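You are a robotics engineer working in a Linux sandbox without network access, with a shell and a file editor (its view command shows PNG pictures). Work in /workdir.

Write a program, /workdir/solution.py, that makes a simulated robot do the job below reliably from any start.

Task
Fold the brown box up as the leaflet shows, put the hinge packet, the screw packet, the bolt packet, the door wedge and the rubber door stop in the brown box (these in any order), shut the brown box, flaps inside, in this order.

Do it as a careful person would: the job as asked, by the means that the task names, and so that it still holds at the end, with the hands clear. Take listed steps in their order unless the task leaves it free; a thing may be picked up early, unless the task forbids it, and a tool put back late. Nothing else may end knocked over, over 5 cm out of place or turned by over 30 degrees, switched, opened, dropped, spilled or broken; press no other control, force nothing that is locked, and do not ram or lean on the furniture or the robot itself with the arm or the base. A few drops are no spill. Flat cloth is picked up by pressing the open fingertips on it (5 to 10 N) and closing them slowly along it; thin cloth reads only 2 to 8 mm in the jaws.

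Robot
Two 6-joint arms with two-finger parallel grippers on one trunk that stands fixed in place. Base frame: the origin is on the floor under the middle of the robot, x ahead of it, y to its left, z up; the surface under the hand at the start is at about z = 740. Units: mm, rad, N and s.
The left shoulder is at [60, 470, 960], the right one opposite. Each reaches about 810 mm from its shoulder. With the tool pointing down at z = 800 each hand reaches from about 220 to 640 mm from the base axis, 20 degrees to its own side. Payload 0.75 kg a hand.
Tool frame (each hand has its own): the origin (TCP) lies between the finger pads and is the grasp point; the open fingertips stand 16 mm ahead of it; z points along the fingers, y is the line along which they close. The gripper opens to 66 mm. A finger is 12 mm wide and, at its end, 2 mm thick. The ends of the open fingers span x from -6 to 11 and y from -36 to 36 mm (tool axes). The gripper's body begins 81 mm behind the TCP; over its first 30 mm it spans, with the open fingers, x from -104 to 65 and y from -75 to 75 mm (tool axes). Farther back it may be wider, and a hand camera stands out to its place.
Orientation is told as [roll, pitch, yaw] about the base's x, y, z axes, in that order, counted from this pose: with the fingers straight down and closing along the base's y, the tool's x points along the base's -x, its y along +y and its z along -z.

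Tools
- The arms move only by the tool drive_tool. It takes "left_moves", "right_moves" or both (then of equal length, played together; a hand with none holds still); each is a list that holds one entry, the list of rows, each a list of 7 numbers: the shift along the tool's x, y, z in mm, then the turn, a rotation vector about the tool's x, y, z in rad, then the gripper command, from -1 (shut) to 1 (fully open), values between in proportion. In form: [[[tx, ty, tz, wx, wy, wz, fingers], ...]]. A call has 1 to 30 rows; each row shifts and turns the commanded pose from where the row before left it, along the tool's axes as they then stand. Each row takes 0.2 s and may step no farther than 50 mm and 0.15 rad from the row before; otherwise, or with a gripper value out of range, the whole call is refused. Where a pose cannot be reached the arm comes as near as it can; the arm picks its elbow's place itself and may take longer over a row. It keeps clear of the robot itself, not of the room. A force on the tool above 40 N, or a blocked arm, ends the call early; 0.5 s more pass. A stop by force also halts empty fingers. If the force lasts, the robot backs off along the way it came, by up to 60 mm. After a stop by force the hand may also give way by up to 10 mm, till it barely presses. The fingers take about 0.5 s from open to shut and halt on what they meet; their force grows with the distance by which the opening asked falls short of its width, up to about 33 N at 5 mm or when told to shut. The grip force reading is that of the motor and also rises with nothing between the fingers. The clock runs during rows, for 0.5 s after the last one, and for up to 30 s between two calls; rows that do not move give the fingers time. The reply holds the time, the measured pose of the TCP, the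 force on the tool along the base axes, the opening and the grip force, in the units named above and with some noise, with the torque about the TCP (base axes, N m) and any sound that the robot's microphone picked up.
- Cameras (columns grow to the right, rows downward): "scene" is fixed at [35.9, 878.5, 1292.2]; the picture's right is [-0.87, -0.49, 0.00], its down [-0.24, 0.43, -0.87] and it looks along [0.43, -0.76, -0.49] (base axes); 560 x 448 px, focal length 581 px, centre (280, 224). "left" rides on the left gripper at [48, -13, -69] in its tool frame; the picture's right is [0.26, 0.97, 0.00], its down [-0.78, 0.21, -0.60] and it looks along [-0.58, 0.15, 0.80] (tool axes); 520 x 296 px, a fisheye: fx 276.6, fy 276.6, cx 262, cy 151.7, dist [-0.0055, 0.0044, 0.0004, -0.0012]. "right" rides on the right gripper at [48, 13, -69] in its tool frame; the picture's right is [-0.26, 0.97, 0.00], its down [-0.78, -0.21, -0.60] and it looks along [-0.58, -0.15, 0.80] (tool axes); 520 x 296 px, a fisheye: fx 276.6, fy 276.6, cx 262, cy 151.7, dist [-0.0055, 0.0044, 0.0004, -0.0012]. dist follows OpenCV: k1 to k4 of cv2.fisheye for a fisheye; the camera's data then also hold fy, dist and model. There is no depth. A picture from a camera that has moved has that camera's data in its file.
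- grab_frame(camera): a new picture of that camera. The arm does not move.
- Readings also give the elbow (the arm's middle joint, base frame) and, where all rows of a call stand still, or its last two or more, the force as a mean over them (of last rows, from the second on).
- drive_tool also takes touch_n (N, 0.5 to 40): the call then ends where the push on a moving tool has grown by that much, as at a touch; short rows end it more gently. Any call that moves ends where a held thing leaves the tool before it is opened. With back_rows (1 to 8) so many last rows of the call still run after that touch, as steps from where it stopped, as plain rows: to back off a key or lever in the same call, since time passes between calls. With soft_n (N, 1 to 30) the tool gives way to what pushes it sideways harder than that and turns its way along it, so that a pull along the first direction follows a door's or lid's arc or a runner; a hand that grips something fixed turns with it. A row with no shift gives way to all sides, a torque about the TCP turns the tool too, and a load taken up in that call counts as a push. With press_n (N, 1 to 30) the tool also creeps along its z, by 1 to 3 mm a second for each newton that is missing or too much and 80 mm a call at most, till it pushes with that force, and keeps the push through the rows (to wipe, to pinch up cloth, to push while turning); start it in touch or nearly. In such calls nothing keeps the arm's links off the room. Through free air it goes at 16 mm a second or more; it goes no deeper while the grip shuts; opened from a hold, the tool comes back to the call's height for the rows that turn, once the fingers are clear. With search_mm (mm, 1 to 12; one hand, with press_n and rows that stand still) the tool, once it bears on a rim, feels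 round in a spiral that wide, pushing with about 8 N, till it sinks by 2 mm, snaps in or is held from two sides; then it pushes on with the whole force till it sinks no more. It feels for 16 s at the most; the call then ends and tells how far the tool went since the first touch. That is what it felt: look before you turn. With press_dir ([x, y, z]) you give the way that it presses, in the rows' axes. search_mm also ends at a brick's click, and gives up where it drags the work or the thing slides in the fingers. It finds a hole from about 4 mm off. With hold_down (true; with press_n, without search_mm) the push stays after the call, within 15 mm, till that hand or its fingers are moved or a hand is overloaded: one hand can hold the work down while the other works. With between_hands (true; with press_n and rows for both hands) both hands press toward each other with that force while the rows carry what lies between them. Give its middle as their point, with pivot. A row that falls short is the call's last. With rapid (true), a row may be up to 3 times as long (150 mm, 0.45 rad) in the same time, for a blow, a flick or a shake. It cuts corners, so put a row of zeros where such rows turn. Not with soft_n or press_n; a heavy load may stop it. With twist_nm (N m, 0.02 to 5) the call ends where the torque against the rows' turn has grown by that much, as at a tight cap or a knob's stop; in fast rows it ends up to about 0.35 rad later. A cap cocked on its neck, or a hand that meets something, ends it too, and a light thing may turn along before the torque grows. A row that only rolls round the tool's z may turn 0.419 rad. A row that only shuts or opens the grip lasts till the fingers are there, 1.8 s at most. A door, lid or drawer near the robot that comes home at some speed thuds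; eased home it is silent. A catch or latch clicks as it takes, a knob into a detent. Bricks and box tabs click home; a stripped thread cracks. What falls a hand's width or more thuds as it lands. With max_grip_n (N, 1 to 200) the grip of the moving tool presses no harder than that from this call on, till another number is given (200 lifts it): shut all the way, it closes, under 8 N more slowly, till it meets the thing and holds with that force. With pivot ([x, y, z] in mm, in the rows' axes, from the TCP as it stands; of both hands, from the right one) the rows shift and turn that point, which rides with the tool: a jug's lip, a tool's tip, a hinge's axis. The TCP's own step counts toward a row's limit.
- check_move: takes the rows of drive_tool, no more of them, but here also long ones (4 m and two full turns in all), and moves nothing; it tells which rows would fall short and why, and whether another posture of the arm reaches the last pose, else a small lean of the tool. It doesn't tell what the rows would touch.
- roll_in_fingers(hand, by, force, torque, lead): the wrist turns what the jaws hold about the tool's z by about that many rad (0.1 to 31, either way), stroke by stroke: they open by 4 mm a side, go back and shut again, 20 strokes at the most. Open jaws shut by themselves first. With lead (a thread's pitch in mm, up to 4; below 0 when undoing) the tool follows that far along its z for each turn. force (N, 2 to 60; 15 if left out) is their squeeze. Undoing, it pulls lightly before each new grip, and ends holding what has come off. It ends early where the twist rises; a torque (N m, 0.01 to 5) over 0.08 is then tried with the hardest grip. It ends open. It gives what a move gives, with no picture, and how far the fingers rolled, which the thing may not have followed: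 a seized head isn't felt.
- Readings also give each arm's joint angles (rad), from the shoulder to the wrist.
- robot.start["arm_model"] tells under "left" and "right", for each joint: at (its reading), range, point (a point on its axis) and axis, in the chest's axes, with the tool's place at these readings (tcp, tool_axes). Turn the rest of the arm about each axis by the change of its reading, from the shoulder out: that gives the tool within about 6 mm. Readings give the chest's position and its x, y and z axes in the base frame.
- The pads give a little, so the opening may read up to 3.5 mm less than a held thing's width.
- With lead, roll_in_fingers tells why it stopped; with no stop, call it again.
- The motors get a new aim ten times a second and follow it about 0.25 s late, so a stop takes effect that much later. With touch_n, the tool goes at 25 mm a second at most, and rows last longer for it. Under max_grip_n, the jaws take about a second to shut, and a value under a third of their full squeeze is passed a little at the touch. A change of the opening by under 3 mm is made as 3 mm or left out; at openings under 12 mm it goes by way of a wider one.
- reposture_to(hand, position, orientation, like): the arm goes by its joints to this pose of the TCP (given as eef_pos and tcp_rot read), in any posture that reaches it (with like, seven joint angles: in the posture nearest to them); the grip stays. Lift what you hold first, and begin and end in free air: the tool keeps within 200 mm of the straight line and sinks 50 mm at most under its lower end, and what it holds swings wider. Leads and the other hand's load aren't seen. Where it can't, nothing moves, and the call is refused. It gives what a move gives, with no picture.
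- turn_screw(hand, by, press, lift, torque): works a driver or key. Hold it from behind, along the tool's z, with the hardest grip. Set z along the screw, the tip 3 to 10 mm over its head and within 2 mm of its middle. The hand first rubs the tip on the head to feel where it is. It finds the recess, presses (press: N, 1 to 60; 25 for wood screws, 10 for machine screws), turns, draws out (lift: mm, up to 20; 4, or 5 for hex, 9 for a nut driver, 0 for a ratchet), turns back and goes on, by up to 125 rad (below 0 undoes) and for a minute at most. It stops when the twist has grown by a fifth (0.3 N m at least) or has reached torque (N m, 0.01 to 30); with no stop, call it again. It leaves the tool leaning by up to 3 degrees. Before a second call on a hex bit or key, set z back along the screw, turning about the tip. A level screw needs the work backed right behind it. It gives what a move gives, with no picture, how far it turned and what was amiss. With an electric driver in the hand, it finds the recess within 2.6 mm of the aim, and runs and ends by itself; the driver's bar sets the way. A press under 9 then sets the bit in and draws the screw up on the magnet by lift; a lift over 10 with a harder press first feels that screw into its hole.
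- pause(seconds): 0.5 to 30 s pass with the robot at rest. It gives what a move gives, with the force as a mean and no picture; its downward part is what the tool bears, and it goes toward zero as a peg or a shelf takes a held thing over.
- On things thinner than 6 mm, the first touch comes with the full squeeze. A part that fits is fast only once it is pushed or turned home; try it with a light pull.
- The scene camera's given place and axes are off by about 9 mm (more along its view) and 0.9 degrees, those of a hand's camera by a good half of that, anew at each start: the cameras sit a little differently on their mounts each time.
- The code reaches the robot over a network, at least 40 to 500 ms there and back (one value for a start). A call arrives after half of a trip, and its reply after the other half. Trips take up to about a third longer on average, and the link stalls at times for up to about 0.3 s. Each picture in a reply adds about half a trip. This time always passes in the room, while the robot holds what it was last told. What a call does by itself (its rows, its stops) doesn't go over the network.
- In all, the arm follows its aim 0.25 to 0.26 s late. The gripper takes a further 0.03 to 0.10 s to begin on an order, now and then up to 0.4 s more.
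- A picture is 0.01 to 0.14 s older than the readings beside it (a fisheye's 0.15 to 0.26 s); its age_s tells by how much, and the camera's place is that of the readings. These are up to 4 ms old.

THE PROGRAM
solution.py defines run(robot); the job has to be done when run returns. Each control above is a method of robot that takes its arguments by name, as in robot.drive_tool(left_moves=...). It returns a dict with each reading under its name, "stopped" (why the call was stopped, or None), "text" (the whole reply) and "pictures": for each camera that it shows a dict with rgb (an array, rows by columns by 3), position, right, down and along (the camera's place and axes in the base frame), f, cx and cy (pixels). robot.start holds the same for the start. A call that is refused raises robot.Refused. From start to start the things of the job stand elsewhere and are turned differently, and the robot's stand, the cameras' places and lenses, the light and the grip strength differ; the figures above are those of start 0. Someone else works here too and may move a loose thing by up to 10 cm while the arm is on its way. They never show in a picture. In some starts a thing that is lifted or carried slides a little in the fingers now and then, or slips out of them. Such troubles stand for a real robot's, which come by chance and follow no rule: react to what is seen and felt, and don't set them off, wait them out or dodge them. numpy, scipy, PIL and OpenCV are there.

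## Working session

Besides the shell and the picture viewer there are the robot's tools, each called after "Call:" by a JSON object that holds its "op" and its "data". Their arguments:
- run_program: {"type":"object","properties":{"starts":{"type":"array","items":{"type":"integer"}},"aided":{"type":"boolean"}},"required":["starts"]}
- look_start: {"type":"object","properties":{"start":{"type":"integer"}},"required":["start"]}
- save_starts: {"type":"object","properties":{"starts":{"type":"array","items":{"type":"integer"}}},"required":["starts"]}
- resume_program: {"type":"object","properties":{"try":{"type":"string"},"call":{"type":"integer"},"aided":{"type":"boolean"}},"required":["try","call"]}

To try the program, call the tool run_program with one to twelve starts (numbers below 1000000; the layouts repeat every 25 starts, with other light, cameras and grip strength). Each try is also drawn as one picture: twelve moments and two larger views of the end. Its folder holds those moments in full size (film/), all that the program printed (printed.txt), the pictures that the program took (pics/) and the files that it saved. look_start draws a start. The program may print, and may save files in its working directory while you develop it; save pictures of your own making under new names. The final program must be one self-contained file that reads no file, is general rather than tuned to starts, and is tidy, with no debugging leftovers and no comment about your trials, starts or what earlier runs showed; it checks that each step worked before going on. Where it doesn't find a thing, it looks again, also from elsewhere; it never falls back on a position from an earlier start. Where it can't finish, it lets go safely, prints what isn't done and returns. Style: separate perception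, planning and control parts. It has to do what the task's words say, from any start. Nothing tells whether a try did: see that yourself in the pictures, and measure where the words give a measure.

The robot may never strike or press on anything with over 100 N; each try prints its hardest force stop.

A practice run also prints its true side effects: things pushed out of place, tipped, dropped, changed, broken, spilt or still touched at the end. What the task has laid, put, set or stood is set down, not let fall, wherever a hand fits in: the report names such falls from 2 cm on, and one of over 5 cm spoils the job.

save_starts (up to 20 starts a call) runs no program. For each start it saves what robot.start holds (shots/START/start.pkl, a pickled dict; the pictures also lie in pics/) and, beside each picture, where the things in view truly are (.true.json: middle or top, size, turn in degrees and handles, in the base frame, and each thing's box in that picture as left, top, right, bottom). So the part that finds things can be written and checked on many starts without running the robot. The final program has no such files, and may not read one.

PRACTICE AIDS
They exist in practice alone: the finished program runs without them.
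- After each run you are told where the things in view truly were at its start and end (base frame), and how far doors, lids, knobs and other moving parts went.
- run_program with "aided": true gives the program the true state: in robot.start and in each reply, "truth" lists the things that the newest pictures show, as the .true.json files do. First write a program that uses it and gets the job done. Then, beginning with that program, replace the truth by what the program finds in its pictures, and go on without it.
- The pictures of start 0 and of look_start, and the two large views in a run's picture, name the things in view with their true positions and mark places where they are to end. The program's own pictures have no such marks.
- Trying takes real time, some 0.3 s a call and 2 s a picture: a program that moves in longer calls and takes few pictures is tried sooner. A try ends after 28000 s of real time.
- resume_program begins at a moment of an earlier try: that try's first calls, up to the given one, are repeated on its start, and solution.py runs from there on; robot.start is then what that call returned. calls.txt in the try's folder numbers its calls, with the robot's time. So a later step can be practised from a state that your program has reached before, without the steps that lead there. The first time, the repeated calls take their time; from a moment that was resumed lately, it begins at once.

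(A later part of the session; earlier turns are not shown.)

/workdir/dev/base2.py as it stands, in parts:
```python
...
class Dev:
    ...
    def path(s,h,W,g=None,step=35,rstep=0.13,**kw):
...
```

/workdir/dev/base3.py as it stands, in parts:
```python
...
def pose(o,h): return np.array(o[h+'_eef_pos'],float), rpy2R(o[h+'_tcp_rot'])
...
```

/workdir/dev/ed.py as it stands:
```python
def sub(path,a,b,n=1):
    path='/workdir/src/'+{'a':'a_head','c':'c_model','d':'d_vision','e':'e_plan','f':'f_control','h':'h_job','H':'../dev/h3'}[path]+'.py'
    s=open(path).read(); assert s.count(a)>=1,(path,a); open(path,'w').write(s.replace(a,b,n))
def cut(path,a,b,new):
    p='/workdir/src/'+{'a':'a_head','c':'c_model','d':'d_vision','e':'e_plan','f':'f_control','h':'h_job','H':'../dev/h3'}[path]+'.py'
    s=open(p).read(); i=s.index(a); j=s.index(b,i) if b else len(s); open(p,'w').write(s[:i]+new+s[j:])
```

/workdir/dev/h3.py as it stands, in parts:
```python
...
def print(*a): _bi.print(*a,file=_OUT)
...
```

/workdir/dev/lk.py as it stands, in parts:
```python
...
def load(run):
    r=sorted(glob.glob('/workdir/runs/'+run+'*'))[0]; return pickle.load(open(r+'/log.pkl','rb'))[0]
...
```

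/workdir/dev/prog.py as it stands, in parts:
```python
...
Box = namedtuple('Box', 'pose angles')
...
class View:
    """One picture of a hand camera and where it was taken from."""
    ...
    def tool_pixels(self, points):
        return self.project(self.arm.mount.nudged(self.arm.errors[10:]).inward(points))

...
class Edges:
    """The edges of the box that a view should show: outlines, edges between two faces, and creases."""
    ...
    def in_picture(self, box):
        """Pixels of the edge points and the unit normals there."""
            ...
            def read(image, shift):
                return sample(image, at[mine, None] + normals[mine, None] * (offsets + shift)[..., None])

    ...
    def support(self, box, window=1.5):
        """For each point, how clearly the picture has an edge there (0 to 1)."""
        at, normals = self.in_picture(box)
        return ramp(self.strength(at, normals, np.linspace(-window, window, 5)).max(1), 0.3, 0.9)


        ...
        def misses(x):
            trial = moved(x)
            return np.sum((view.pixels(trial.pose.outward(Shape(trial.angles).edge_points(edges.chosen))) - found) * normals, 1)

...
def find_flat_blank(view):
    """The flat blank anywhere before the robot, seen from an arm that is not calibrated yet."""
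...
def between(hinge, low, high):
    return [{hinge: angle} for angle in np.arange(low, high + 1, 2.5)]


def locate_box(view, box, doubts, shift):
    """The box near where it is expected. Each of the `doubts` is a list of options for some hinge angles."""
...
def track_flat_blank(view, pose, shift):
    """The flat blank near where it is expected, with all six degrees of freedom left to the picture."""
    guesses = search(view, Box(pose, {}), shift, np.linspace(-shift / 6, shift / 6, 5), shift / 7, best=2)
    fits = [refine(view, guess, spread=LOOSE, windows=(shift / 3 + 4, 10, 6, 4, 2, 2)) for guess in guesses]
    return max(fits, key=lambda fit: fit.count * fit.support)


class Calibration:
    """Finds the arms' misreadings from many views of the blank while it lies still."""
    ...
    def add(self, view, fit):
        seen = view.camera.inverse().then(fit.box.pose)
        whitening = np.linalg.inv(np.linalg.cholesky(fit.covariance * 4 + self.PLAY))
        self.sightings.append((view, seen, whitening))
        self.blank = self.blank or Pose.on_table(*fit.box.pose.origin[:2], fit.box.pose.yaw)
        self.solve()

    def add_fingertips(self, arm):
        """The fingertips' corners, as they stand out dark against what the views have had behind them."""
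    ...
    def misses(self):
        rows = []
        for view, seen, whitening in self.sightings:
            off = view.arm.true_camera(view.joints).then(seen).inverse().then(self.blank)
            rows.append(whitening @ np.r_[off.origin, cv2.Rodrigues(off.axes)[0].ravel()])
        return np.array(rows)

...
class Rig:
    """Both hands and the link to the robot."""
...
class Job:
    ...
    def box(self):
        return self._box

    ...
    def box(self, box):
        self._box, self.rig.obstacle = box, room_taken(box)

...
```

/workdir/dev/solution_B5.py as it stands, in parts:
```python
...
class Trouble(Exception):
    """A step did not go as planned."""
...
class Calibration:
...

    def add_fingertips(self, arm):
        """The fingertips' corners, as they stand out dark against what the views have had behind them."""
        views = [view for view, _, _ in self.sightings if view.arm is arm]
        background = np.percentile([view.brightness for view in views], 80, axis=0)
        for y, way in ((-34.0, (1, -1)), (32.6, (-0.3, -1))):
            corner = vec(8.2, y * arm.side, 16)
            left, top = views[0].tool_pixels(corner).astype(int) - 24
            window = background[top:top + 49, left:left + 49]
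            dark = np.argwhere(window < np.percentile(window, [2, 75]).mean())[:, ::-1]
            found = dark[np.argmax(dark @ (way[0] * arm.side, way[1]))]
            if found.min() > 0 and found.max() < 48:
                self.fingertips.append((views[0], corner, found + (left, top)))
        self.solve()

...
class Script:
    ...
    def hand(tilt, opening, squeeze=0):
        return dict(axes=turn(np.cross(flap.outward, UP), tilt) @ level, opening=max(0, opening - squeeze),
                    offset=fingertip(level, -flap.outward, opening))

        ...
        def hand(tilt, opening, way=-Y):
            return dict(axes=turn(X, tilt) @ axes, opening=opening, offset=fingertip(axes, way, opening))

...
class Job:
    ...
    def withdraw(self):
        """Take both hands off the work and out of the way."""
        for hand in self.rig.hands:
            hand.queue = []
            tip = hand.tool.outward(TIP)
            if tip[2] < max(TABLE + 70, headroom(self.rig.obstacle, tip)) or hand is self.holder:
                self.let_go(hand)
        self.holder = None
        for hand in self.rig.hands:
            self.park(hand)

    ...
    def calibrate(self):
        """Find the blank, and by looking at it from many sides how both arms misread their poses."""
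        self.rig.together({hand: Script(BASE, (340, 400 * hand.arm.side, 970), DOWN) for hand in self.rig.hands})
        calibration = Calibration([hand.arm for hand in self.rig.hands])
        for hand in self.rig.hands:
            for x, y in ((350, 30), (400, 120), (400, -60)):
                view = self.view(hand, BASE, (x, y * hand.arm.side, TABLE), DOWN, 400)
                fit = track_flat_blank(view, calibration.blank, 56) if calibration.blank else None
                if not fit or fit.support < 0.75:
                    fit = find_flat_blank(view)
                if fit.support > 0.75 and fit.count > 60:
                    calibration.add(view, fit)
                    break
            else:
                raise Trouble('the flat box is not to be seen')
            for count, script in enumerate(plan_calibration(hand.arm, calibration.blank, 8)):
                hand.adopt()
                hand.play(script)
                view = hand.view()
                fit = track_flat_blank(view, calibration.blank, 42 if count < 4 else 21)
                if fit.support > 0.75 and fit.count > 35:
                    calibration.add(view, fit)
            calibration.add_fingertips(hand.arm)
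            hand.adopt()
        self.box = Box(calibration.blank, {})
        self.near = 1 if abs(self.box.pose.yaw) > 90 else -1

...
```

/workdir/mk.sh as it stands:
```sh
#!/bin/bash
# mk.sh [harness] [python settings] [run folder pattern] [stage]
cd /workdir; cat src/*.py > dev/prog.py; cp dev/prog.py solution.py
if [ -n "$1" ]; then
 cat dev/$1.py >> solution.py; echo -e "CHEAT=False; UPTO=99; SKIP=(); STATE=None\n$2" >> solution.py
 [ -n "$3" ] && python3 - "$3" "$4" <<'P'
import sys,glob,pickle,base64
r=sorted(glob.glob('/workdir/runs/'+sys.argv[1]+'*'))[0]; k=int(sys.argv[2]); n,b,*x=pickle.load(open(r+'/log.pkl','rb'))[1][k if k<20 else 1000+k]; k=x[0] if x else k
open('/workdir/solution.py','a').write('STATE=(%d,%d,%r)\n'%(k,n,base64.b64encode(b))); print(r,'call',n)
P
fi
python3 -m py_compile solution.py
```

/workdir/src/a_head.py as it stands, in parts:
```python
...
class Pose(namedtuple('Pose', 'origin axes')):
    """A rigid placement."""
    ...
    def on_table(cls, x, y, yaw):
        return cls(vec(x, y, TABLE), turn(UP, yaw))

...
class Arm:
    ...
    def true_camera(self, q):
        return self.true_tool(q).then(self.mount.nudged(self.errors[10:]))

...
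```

```bash
cd /workdir; cat > dev/replay_cal.py <<'P'
import sys,glob,json,pickle,cv2,numpy as np
sys.path.insert(0,'/workdir'); from solution import *
np.set_printoptions(precision=1,suppress=True,linewidth=200)
s=sys.argv[1]; r=glob.glob(f'/workdir/runs/08*_start{s}')[0]
class R: start=pickle.load(open(f'/workdir/shots/{s}/start.pkl','rb'))
rig=Rig(R)
P=sorted(glob.glob(r+'/pics/*.png'),key=lambda p:int(p.split('/')[-1].split('_')[0]))
P=[p for p in P if int(p.split('/')[-1].split('_')[0])>0]
def pic(p):
    j=json.load(open(p[:-3]+'json')); j['rgb']=cv2.imread(p)[...,::-1].copy(); return j
cal=Calibration([h.arm for h in rig.hands]); k=0
for h in rig.hands:
    L=[p for p in P if h.name in p.split('/')[-1]][:9]
    for i,p in enumerate(L):
        v=View(pic(p),h.arm,66)
        if i==0:
            fit=track_flat_blank(v,cal.blank,56) if cal.blank else None
            if not fit or fit.support<0.75: fit=find_flat_blank(v)
        else: fit=track_flat_blank(v,cal.blank,42 if i<5 else 21)
        ok=fit.support>0.75 and fit.count>35
        print(p.split('/')[-1],'%.2f %d'%(fit.support,fit.count),ok,end='; ')
        if ok: cal.add(v,fit)
    n=len(cal.fingertips); cal.add_fingertips(h.arm); print('tips',len(cal.fingertips)-n)
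print('blank',cal.blank.origin,cal.blank.yaw); print(np.linalg.norm(cal.misses(),axis=1))
for h in rig.hands: print(h.name,h.arm.errors/cal.SPREAD)
for v,c,px in cal.fingertips: print(v.arm.name,px,v.tool_pixels(c)-px)
pickle.dump({h.name:h.arm.errors for h in rig.hands},open(f'/workdir/dev/err{s}.pkl','wb'))
if s=='121':
    ang={n:90. for n in ('left side','right side','left front ear','right front ear','front wall','wall top','inner wall')}
    ang.update({'right back ear':84,'left back ear':75,'left lid wing':98,'right lid wing':98})
    for p in P[-22:]:
        v=View(pic(p),rig.right.arm,66); f=locate_box(v,Box(Pose.on_table(416,1,178),ang),[between('lid flap',0,60)],24)
        print(p.split('/')[-1],f.box.pose.origin,'%.1f s%.2f/%d flap %.0f'%(f.box.pose.yaw,f.support,f.count,f.box.angles['lid flap']))
P
for s in 121 123 120; do (OMP_NUM_THREADS=1 timeout 150 python3 dev/replay_cal.py $s > dev/rc$s.txt 2>&1 &) ; done; sleep 25; for i in $(seq 60); do pgrep -f replay_cal >/dev/null || break; sleep 2; done; tail -n 40 dev/rc121.txt dev/rc123.txt dev/rc120.txt
```

```text
==> dev/rc121.txt <==
004_left.png 0.97 194 True; 007_left.png 1.00 132 True; 010_left.png 0.87 153 True; 012_left.png 0.98 104 True; 015_left.png 0.97 131 True; 017_left.png 0.78 76 True; 020_left.png 0.98 95 True; 022_left.png 0.68 64 False; 025_left.png 0.99 109 True; tips 2
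029_right.png 0.59 116 False; 032_right.png 0.41 54 False; 035_right.png 0.87 147 True; 038_right.png 0.25 22 False; 040_right.png 0.57 60 False; 043_right.png 0.34 52 False; 045_right.png 0.52 67 False; 048_right.png 0.47 71 False; 050_right.png 0.42 55 False; tips 2
blank [381.4  98.7 740. ] 165.19162439313794
[1.8 1.3 1.9 1.7 2.2 1.3 1.6 1.4 4.5]
left [-0.  -0.   0.2  1.1 -0.3  0.7 -0.2 -0.  -0.   0.5 -0.2  0.3 -0.1  0.3  0.3 -0.8]
right [ 0.6 -0.1  0.1  0.4 -1.   0.5 -0.1  0.   0.  -0.1  1.2 -0.2 -0.3  0.   0.6  0.6]
left [174  75] [-1.1  0.5]
left [353 120] [-0.  -0.6]
right [336  77] [0.5 0.1]
right [158 122] [ 0.2 -0. ]
542_right.png [399.5 -36.6 736.5] -179.8 s0.67/50 flap 6
553_right.png [385.4 -49.6 737.5] -178.6 s0.40/42 flap 15
555_right.png [401.1 -21.9 725.4] 179.7 s0.87/197 flap -1
557_right.png [392.5 -40.9 731. ] -179.7 s0.78/95 flap 42
560_right.png [401.6 -29.4 735.1] 180.0 s0.93/73 flap 4
567_right.png [402.  -33.5 737.2] 179.8 s0.78/59 flap 62
577_right.png [391.4 -33.5 736.7] -179.8 s0.43/44 flap 12
579_right.png [406.8 -13.6 724.5] 178.9 s0.82/188 flap 2
581_right.png [397.1 -34.3 730.2] 180.0 s0.73/90 flap 47
584_right.png [407.5 -19.1 734.8] 179.2 s0.99/74 flap 6
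591_right.png [407.8 -18.5 735.1] 179.0 s0.96/76 flap 6
598_right.png [407.3 -18.5 734.8] 179.1 s0.99/74 flap 6
604_right.png [407.6 -18.4 734.9] 179.1 s0.99/75 flap 6
613_right.png [407.7 -19.  735.2] 179.1 s0.98/75 flap 6
622_right.png [407.8 -20.7 734.9] 179.1 s0.99/73 flap 6
632_right.png [393.3 -34.4 737.8] -179.7 s0.40/42 flap 15
634_right.png [408.   -7.6 725.2] 178.9 s0.88/201 flap -0
636_right.png [397.  -30.  734.4] 179.4 s0.74/91 flap 49
644_right.png [412.1 -12.1 734.3] 178.5 s0.92/92 flap 17
655_right.png [398.6 -22.  738.4] 179.4 s0.43/43 flap 13
657_right.png [414.4   5.1 724.4] 177.9 s0.89/202 flap 0
659_right.png [401.9 -20.3 736. ] 178.4 s0.69/84 flap 53

==> dev/rc123.txt <==
004_left.png 0.97 153 True; 007_left.png 0.97 120 True; 009_left.png 0.80 99 True; 012_left.png 0.97 127 True; 014_left.png 0.63 97 False; 018_left.png 1.00 103 True; 020_left.png 0.99 102 True; 023_left.png 0.98 134 True; 025_left.png 0.95 86 True; tips 2
029_right.png 0.98 133 True; 032_right.png 0.97 145 True; 035_right.png 1.00 73 True; 038_right.png 0.97 116 True; 041_right.png 0.92 109 True; 044_right.png 0.96 102 True; 047_right.png 0.99 111 True; 050_right.png 0.73 82 False; 052_right.png 0.97 98 True; tips 2
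blank [358.9  90.4 740. ] 156.01232720758412
[1.3 1.8 1.7 1.2 1.7 1.3 0.9 1.5 1.7 1.  1.8 2.  0.6 2.4 1.5 1.4]
left [ 0.1 -0.1 -0.2  0.3 -0.3  0.1 -0.1  0.7  0.4  0.1 -1.1  0.7 -1.   0.1 -0.8 -0.7]
right [ 0.1  0.  -0.1 -0.2 -0.4  0.3 -0.   0.6 -0.1 -0.   0.4 -0.6  3.5 -1.  -0.6  0.3]
left [191  72] [-1.5 -0.4]
left [361 115] [ 0.6 -0.1]
right [368  71] [ 0.4 -0.1]
right [158 123] [ 0.5 -1.1]

==> dev/rc120.txt <==
004_left.png 0.98 184 True; 007_left.png 0.51 70 False; 009_left.png 0.98 132 True; 012_left.png 0.97 148 True; 014_left.png 0.98 144 True; 017_left.png 0.96 111 True; 019_left.png 0.98 104 True; 022_left.png 1.00 101 True; 024_left.png 0.96 118 True; tips 2
028_right.png 0.96 183 True; 031_right.png 0.97 121 True; 033_right.png 0.98 103 True; 036_right.png 0.98 138 True; 038_right.png 0.99 183 True; 041_right.png 0.97 152 True; 043_right.png 0.99 122 True; 046_right.png 0.99 128 True; 048_right.png 0.97 99 True; tips 2
blank [427.1 144.1 740. ] 156.3989924544791
[0.8 1.5 2.4 1.6 1.2 2.6 1.4 1.6 1.2 0.7 2.  1.  0.7 1.4 0.9 0.9 1. ]
left [ 1.1  0.2 -0.1 -2.  -1.4  2.1 -0.1  0.1  0.5  0.1 -0.5  0.9 -1.2 -0.1 -0.3 -1. ]
right [ 0.1  0.3 -0.  -1.   0.2 -0.8 -0.1 -0.5  0.3  0.3  0.7 -0.4 -3.8 -0.2 -0.6 -0.6]
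left [185  71] [-1.2 -0.1]
left [354 114] [1.2 0. ]
right [338  93] [-0.8  0.9]
right [176 131] [ 1. -0.]
```

View /workdir/dev/sheet_081_0.png

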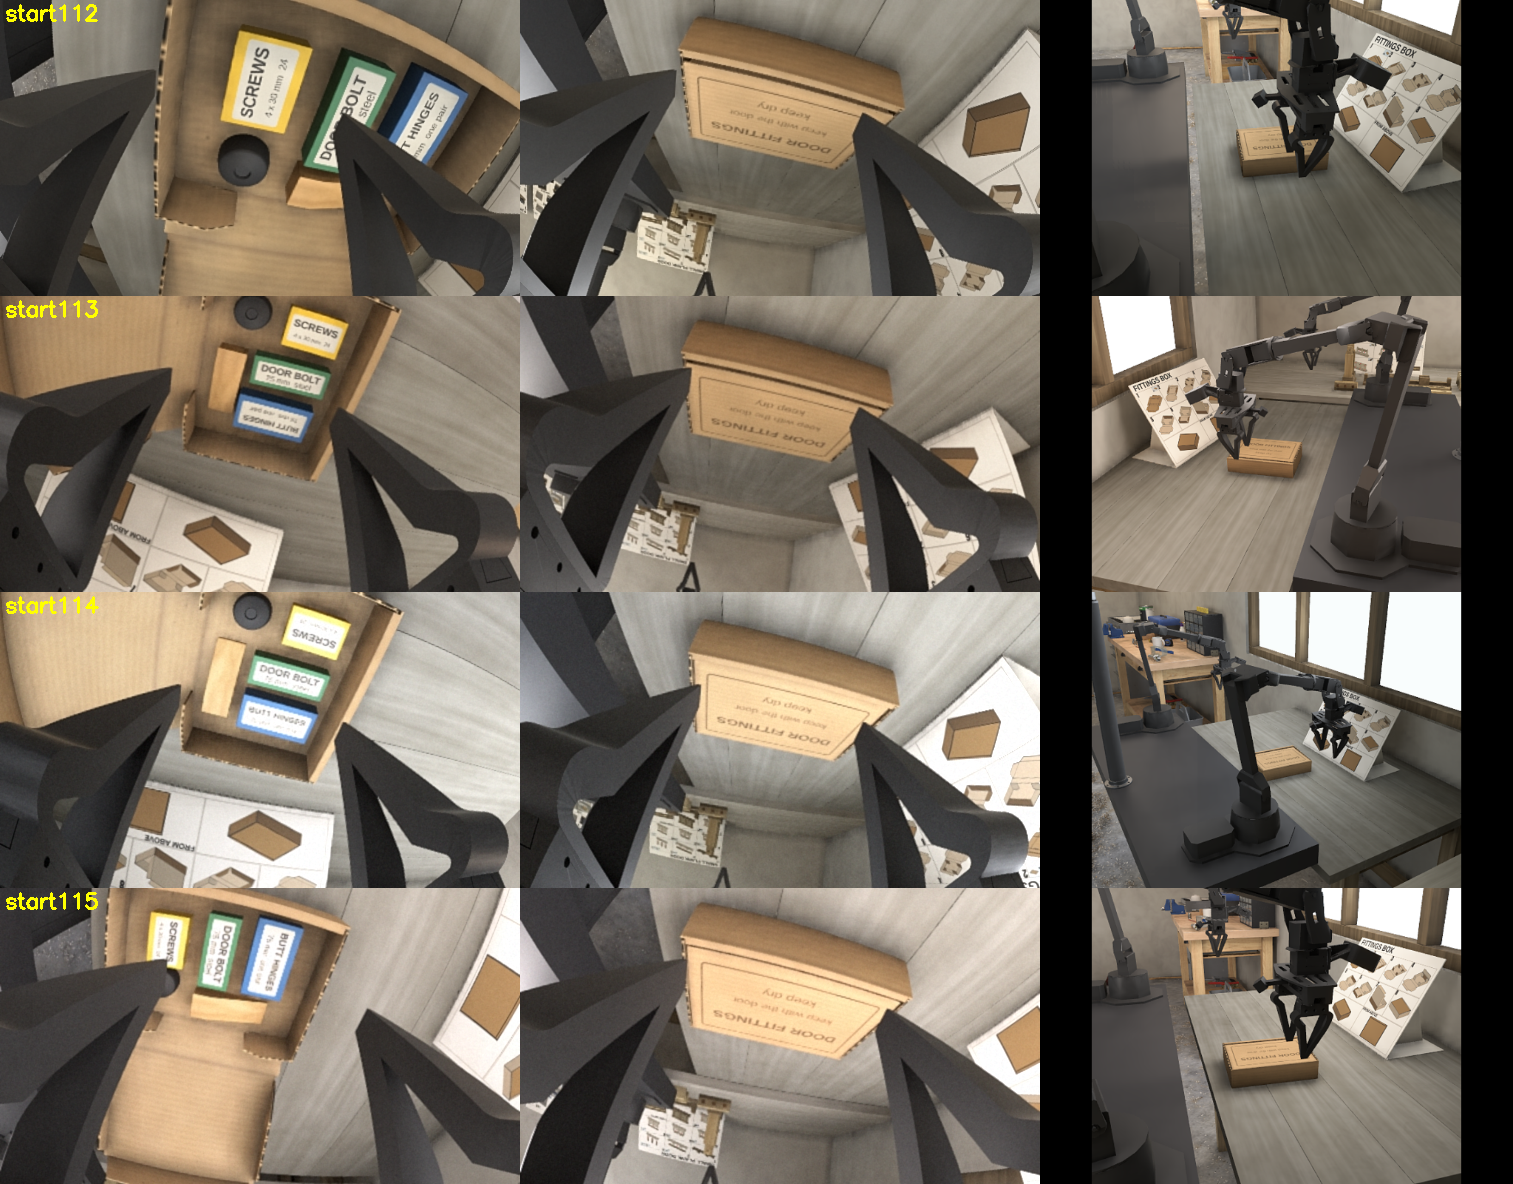

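View /workdir/dev/sheet_081_1.png

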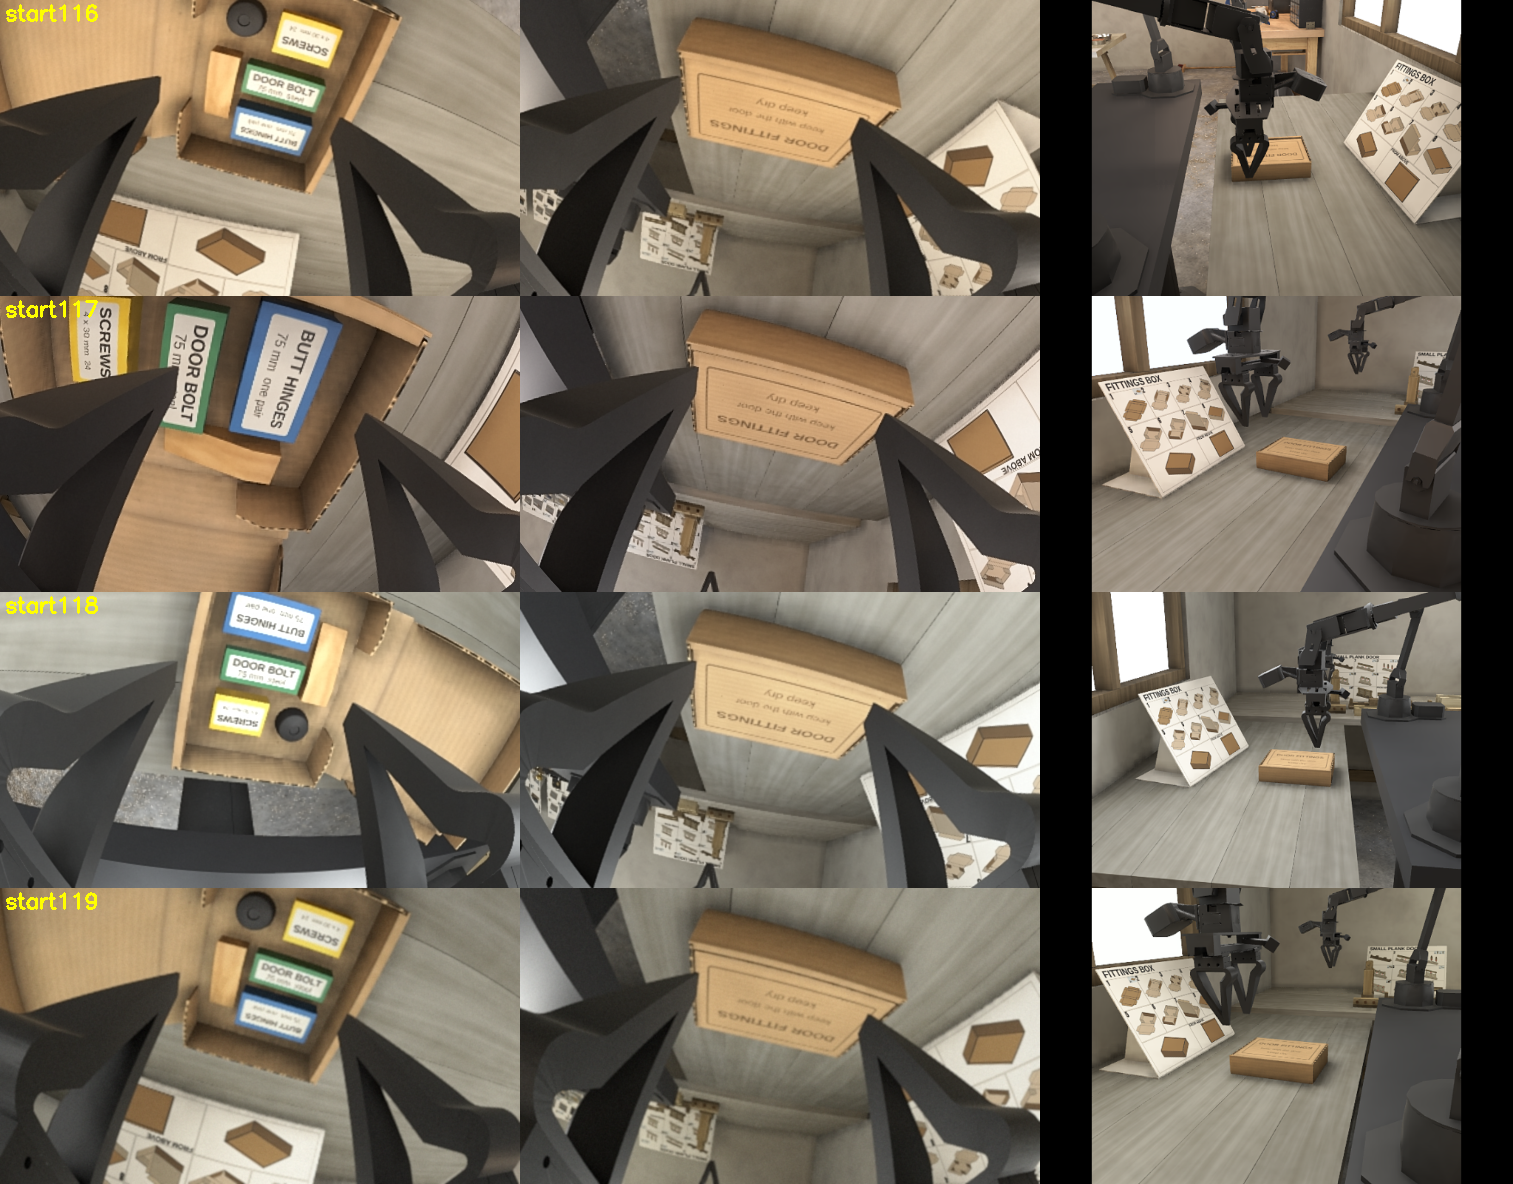

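View /workdir/dev/sheet_081_2.png

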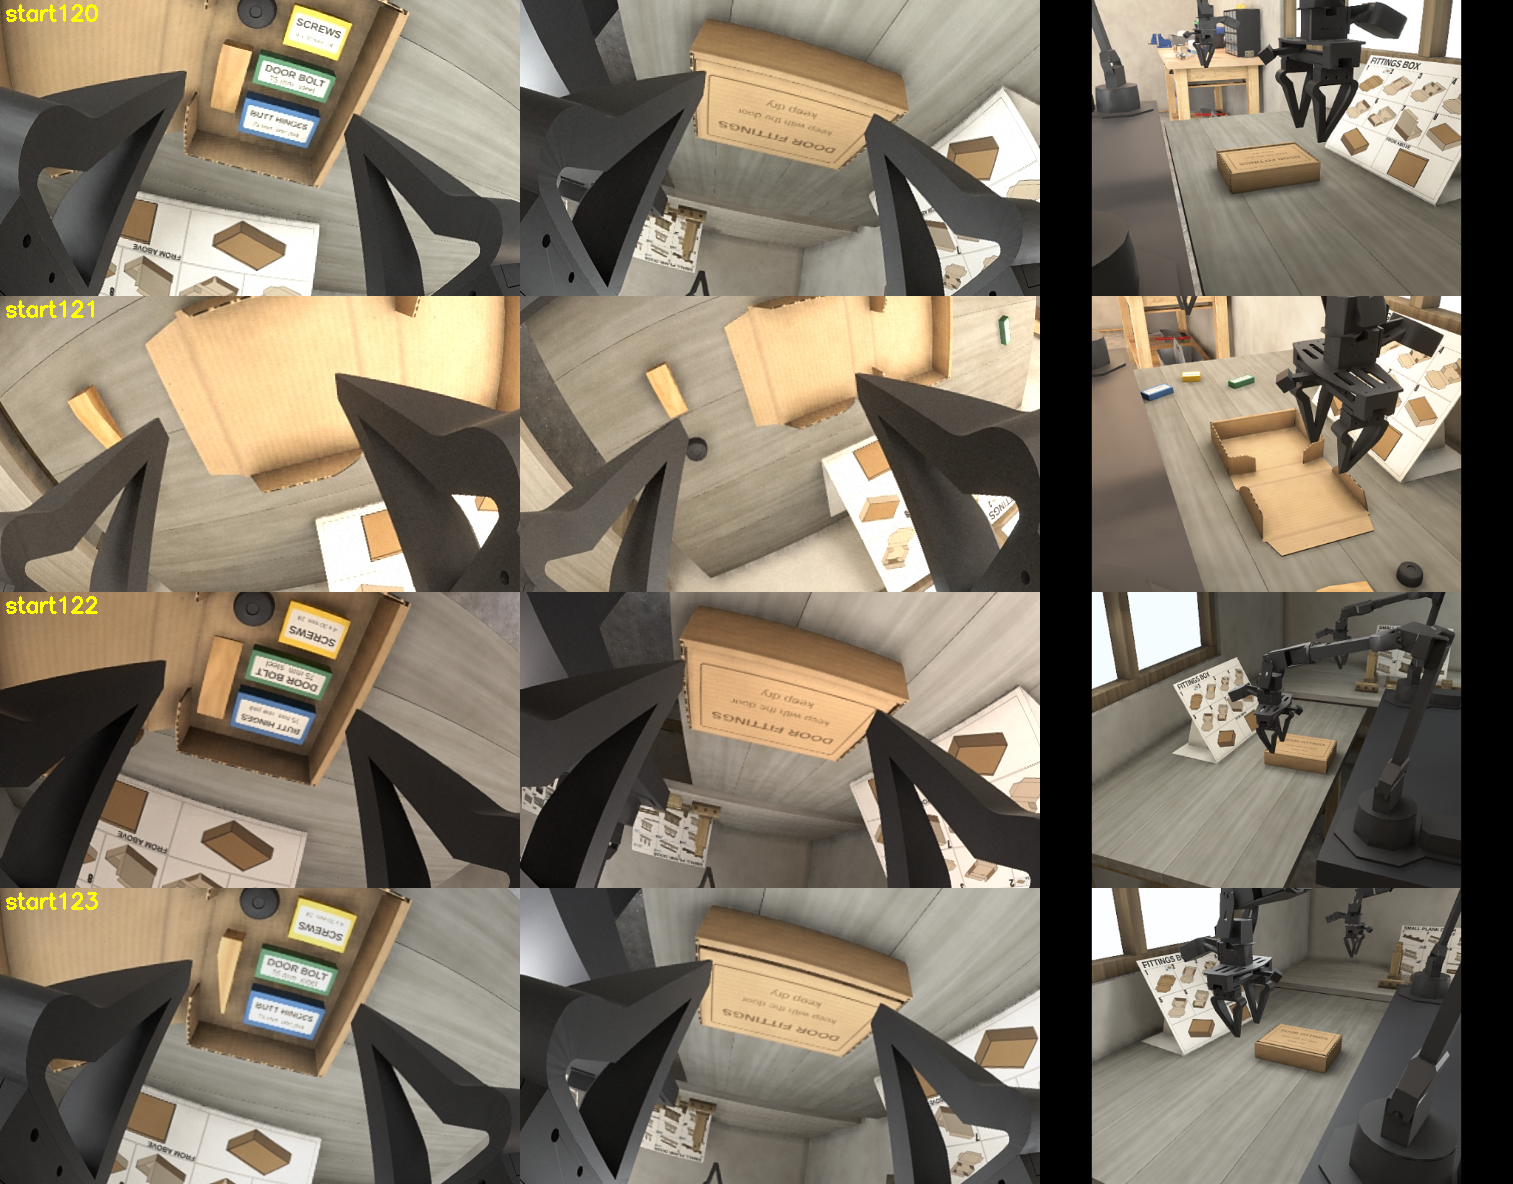

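```bash
cd /workdir; cat > dev/rc2.py <<'P'
exec(open('/workdir/dev/replay_cal.py').read().split('cal=Calibration')[0])
L=[p for p in P if 'right' in p.split('/')[-1]][:11]; I=[]
for p in L:
    v=View(pic(p),rig.right.arm,66); f=track_flat_blank(v,Pose.on_table(381,99,165.2),56)
    im=cv2.imread(p); e=Edges(v,f.box); at,_=e.in_picture(f.box); su=e.support(f.box)
    for a,b,k in zip(at,su,e.kind):
        if k==0: cv2.circle(im,tuple(map(int,a)),1,(0,200,0) if b>.5 else (0,0,255),-1)
    cv2.putText(im,'%s %.2f %d'%(p.split('/')[-1][:3],f.support,f.count),(5,24),0,0.8,(255,0,0),2); I.append(im)
I.append(cv2.imread(sorted(glob.glob('/workdir/runs/081_start117/pics/*.png'),key=lambda p:int(p.split('/')[-1].split('_')[0]))[-3]))
cv2.imwrite('/workdir/dev/c121.png',np.vstack([np.hstack(I[k:k+3]) for k in range(0,12,3)]))
P
python3 dev/rc2.py 121; for d in runs/0[67]*; do e=$(grep -h "== end" $d/out.txt 2>/dev/null); [ -n "$e" ] && echo $d $(ls -d ${d:0:8}* | wc -l) $(grep -h -m1 "^== " $d/out.txt | cut -c1-6) $e; done | awk '{print $1,$2,$4,$8,$12,$14}' | tail -50 | column -c 200
```

```text
bash: column: command not found
```

View /workdir/dev/c121.png

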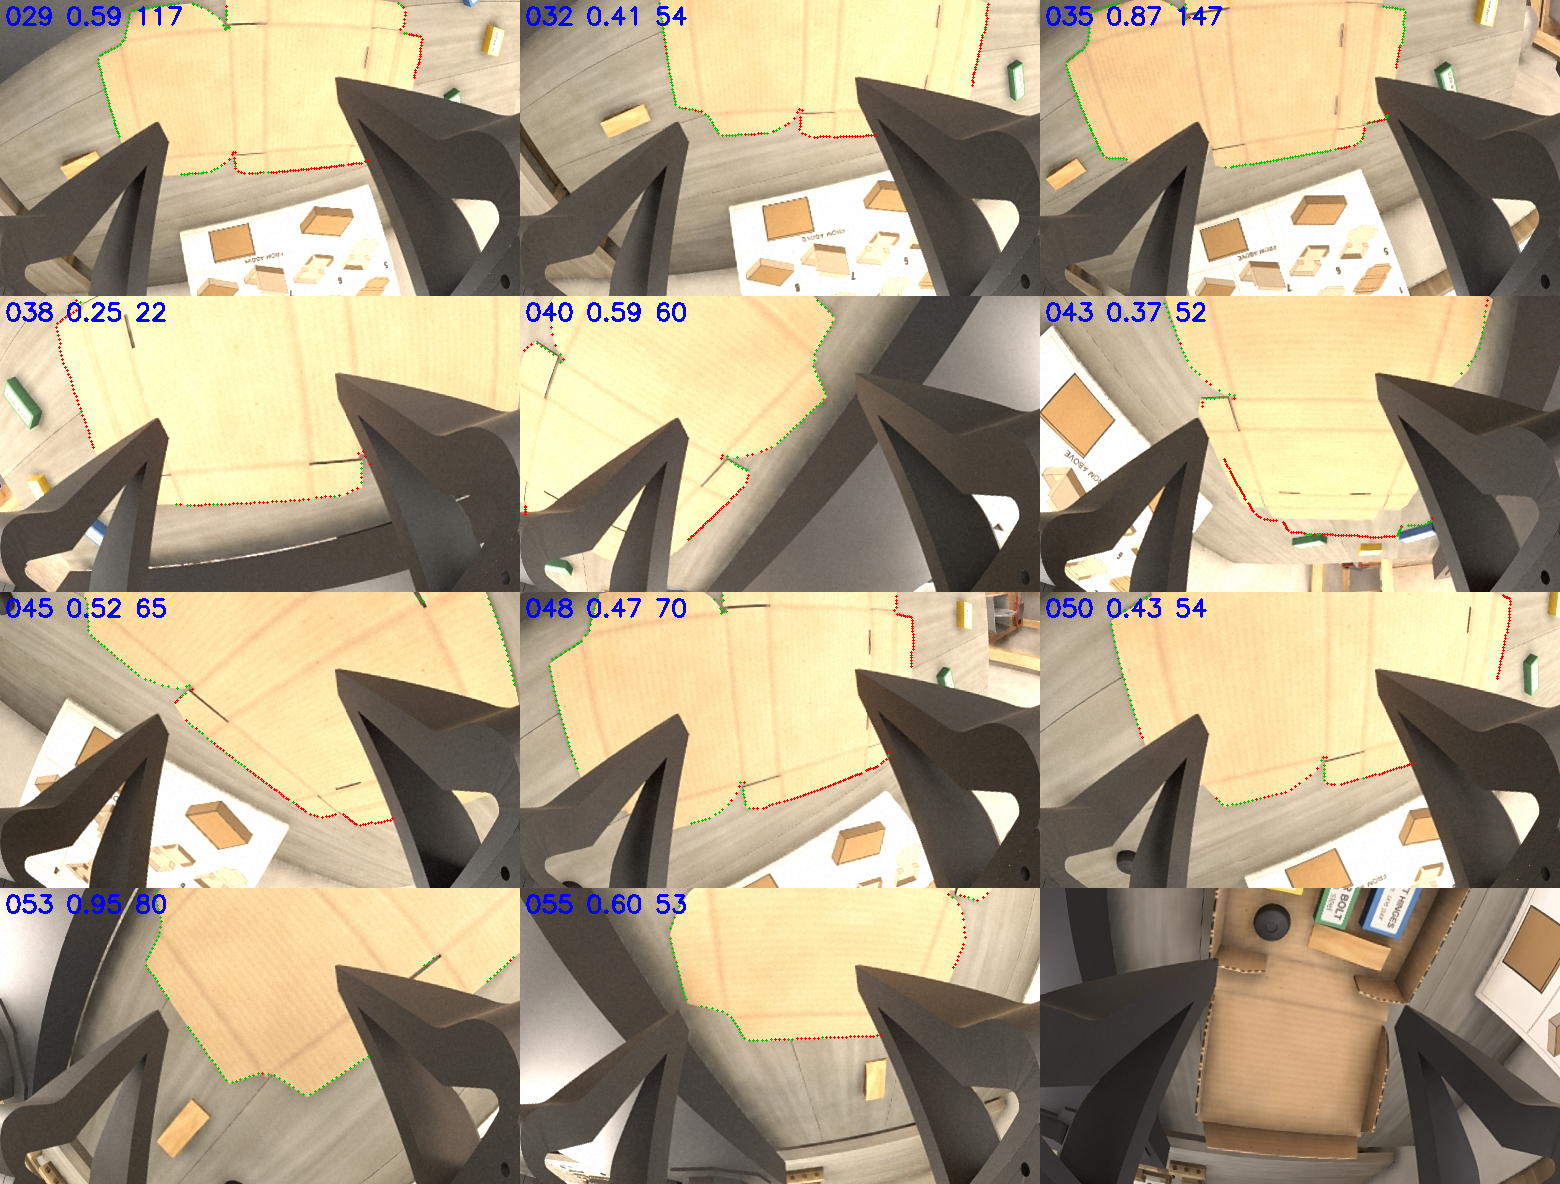

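```bash
cd /workdir; for d in runs/0[67]*; do e=$(grep -h "== end" $d/out.txt 2>/dev/null); [ -n "$e" ] && echo $d n=$(ls -d ${d:0:8}* | wc -l) $(grep -h -m1 "^== " $d/out.txt | cut -c1-5) $e; done | awk '{printf "%s %s from%s calls%s real%s; ", substr($1,6),$2,$4,$8,$12}' | tail -c 2500; echo; nproc
cat > dev/rc3.py <<'P'
exec(open('/workdir/dev/replay_cal.py').read().split('cal=Calibration')[0])
cal=Calibration([h.arm for h in rig.hands]); LEAST=int(sys.argv[2])
for h in rig.hands:
    L=[p for p in P if h.name in p.split('/')[-1]]; faint=[]
    while True:
        v=View(pic(L.pop(0)),h.arm,66); fit=track_flat_blank(v,cal.blank,56) if cal.blank else None
        if not fit or fit.support<0.75: fit=find_flat_blank(v)
        if fit.support>0.75 and fit.count>60: cal.add(v,fit); break
        faint.append(v)
    for i,p in enumerate(L[:8]):
        v=View(pic(p),h.arm,66); fit=track_flat_blank(v,cal.blank,42 if i<4 else 21)
        if fit.support>0.75 and fit.count>35: cal.add(v,fit)
        else: faint.append(v)
    n=sum(v.arm is h.arm for v,_,_ in cal.sightings); print(h.name,'clear',n,end=' ')
    if n<LEAST:
        for v in faint:
            v.camera=v.arm.true_camera(v.joints); fit=track_flat_blank(v,cal.blank,42); print('%.2f/%d'%(fit.support,fit.count),end=' ')
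            if fit.support>0.4 and fit.count>45: cal.add(v,fit)
    cal.add_fingertips(h.arm)
print('blank',cal.blank.origin,round(cal.blank.yaw,1),np.linalg.norm(cal.misses(),axis=1))
if s=='121':
    for h in rig.hands: print(h.name,h.arm.errors/cal.SPREAD)
    ang={n:90. for n in ('left side','right side','left front ear','right front ear','front wall','wall top','inner wall')}
    ang.update({'right back ear':84,'left back ear':75,'left lid wing':98,'right lid wing':98})
    for p in P[-9:]:
        v=View(pic(p),rig.right.arm,66); f=locate_box(v,Box(Pose.on_table(416,1,178),ang),[between('lid flap',0,60)],24)
        print(p.split('/')[-1],f.box.pose.origin,'%.1f s%.2f/%d flap %.0f'%(f.box.pose.yaw,f.support,f.count,f.box.angles['lid flap']))
P
time OMP_NUM_THREADS=1 python3 dev/rc3.py 121 5
```

```text
060_start17 n=1 from5 calls313 real106; 062_start17 n=1 from5 calls311 real91; 064_start2 n=1 from5 calls336 real168; 065_start2 n=1 from5 calls306 real119; 066_start2 n=1 from5 calls340 real282; 067_start13 n=1 from9 calls603 real195; 068_start13 n=1 from9 calls529 real5; 069_start13 n=1 from9 calls610 real279; 070_start27 n=12 from0 calls540 real2772; 070_start28 n=12 from0 calls535 real2761; 070_start29 n=12 from0 calls536 real2579; 070_start32 n=12 from0 calls536 real2691; 070_start42 n=12 from0 calls531 real2638; 071_start49 n=1 from5 calls335 real170; 072_start49 n=1 from5 calls341 real195; 073_start34 n=12 from0 calls576 real2787; 073_start35 n=12 from0 calls592 real2966; 073_start36 n=12 from0 calls576 real2972; 073_start37 n=12 from0 calls639 real2887; 073_start38 n=12 from0 calls575 real2815; 073_start39 n=12 from0 calls627 real3170; 073_start40 n=12 from0 calls546 real2815; 073_start44 n=12 from0 calls591 real2952; 073_start45 n=12 from0 calls585 real2681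; 073_start46 n=12 from0 calls582 real3094; 074_start49 n=1 from5 calls376 real278; 075_start49 n=1 from5 calls368 real271; 076_start49 n=1 from5 calls342 real256; 077_start31 n=12 from0 calls583 real3067; 077_start34 n=12 from0 calls553 real2725; 077_start47 n=12 from0 calls644 real3102; 077_start50 n=12 from0 calls655 real3184; 077_start51 n=12 from0 calls584 real2867; 077_start55 n=12 from0 calls573 real2878; 077_start58 n=12 from0 calls601 real2889; 077_start66 n=12 from0 calls569 real2803; 077_start68 n=12 from0 calls648 real3066; 077_start74 n=12 from0 calls600 real3063; 078_start53 n=12 from0 calls560 real2897; 078_start54 n=12 from0 calls564 real2893; 078_start57 n=12 from0 calls555 real3193; 078_start61 n=12 from0 calls536 real2863; 078_start62 n=12 from0 calls576 real3084; 078_start63 n=12 from0 calls501 real2714; 078_start65 n=12 from0 calls612 real3035; 078_start67 n=12 from0 calls529 real3085; 078_start69 n=12 from0 calls592 real3150; 079_start52 n=12 from0 calls536 real2586; 079_start60 n=12 from0 calls526 real2448; 079_start61 n=12 from0 calls594 real2706; 079_start70 n=12 from0 calls591 real2590; 079_start71 n=12 from0 calls590 real2664; 079_start74 n=12 from0 calls540 real2646; 079_start79 n=12 from0 calls550 real2578; 079_start88 n=12 from0 calls559 real2790; 
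2
left clear 8 right clear 2 0.59/116 0.41/54 0.24/22 0.57/60 0.35/52 0.51/65 0.47/71 0.42/55 0.59/48 blank [390.4 107.6 740. ] 166.6 [1.8 1.4 1.8 1.6 2.3 1.4 1.7 1.4 0.8 1.4 3.1 1.2 0.7 1.2 0.7 0.4 1. ]
left [-0.7 -0.1  0.2  1.1 -0.3  0.7 -0.1  0.1  0.   0.5 -0.2  0.3 -0.1  0.3  0.4 -0.8]
right [-0.   0.  -0.5  1.  -1.2 -0.5  0.   0.5  0.7  0.3  1.1 -0.4 -0.2 -1.2  1.3  0.7]
613_right.png [414.7 -12.  737.8] 179.4 s0.98/75 flap 11
622_right.png [414.3 -14.1 737.7] 179.6 s0.99/73 flap 8
632_right.png [416.1  -7.3 737.4] 179.3 s0.93/109 flap -0
634_right.png [415.7  -6.1 739.1] 179.5 s0.88/200 flap -1
636_right.png [415.9  -8.4 737. ] 179.3 s0.89/133 flap 1
644_right.png [417.5  -5.8 737.9] 179.2 s0.97/79 flap 7
655_right.png [422.2   5.4 737.7] 178.5 s0.94/110 flap -1
657_right.png [422.3   7.  738.3] 178.5 s0.89/202 flap -2
659_right.png [422.3   4.5 736.5] 178.4 s0.92/136 flap 0
real	1m31.646s
user	1m25.548s
sys	0m3.120s
```

```bash
cd /workdir; python3 - <<'P'
import sys; sys.path.insert(0,'dev')
from ed import *
sub('d','''    def add_fingertips(self, arm):
        """The fingertips' corners, as they stand out dark against what the views have had behind them."""
        views = [view for view, _, _ in self.sightings if view.arm is arm]
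''','''    def add_faint(self, views):
        """Make do with views, such as overexposed ones, that show only a part of the outline clearly."""
        for view in views:
            view.camera = view.arm.true_camera(view.joints)
            fit = track_flat_blank(view, self.blank, 42)
            if fit.support > 0.4 and fit.count > 45:
                self.add(view, fit)

    def views_of(self, arm):
        return [view for view, _, _ in self.sightings if view.arm is arm]

    def add_fingertips(self, arm):
        """The fingertips' corners, as they stand out dark against what the views have had behind them."""
        views = self.views_of(arm)
''')
sub('h','''        for hand in self.rig.hands:
            for x, y in ((350, 30), (400, 120), (400, -60)):''','''        for hand in self.rig.hands:
            faint = []
            for x, y in ((350, 30), (400, 120), (400, -60)):''')
sub('h','''                    break
            else:
                raise Trouble('the flat box is not to be seen')''','''                    break
                faint.append(view)
            if not calibration.blank:
                raise Trouble('the flat box is not to be seen')''')
sub('h','''                    calibration.add(view, fit)
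            calibration.add_fingertips(hand.arm)''','''                    calibration.add(view, fit)
                else:
                    faint.append(view)
            if len(calibration.views_of(hand.arm)) < 5:
                calibration.add_faint(faint)
            if len(calibration.views_of(hand.arm)) < 2:
                raise Trouble(f'the {hand.name} camera does not show the flat box well enough')
            calibration.add_fingertips(hand.arm)''')
P
./mk.sh; diff dev/solution_B5.py solution.py; python3 -c "import solution; print(solution.run)"; cp solution.py dev/solution_B6.py
```

```text
680a681,691
>     def add_faint(self, views):
>         """Make do with views, such as overexposed ones, that show only a part of the outline clearly."""
>         for view in views:
>             view.camera = view.arm.true_camera(view.joints)
>             fit = track_flat_blank(view, self.blank, 42)
>             if fit.support > 0.4 and fit.count > 45:
>                 self.add(view, fit)
> 
>     def views_of(self, arm):
>         return [view for view, _, _ in self.sightings if view.arm is arm]
> 
683c694
<         views = [view for view, _, _ in self.sightings if view.arm is arm]
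---
>         views = self.views_of(arm)
1945a1957
>             faint = []
1954c1966,1967
<             else:
---
>                 faint.append(view)
>             if not calibration.blank:
1962a1976,1981
>                 else:
>                     faint.append(view)
>             if len(calibration.views_of(hand.arm)) < 5:
>                 calibration.add_faint(faint)
>             if len(calibration.views_of(hand.arm)) < 2:
>                 raise Trouble(f'the {hand.name} camera does not show the flat box well enough')
<function run at 0x7fd5a9b03a60>
```

```bash
cd /workdir; cmp solution.py dev/solution_B6.py && echo same_as_B6; python3 -c "import solution; print('ok')"; diff dev/solution_B5.py solution.py | head -80; nproc; uptime
```

```text
same_as_B6
ok
680a681,691
>     def add_faint(self, views):
>         """Make do with views, such as overexposed ones, that show only a part of the outline clearly."""
>         for view in views:
>             view.camera = view.arm.true_camera(view.joints)
>             fit = track_flat_blank(view, self.blank, 42)
>             if fit.support > 0.4 and fit.count > 45:
>                 self.add(view, fit)
> 
>     def views_of(self, arm):
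>         return [view for view, _, _ in self.sightings if view.arm is arm]
> 
683c694
<         views = [view for view, _, _ in self.sightings if view.arm is arm]
---
>         views = self.views_of(arm)
1945a1957
>             faint = []
1954c1966,1967
<             else:
---
>                 faint.append(view)
>             if not calibration.blank:
1962a1976,1981
>                 else:
>                     faint.append(view)
>             if len(calibration.views_of(hand.arm)) < 5:
>                 calibration.add_faint(faint)
>             if len(calibration.views_of(hand.arm)) < 2:
>                 raise Trouble(f'the {hand.name} camera does not show the flat box well enough')
2
 06:45:45 up 22:30,  0 users,  load average: 0.60, 0.80, 0.88
```

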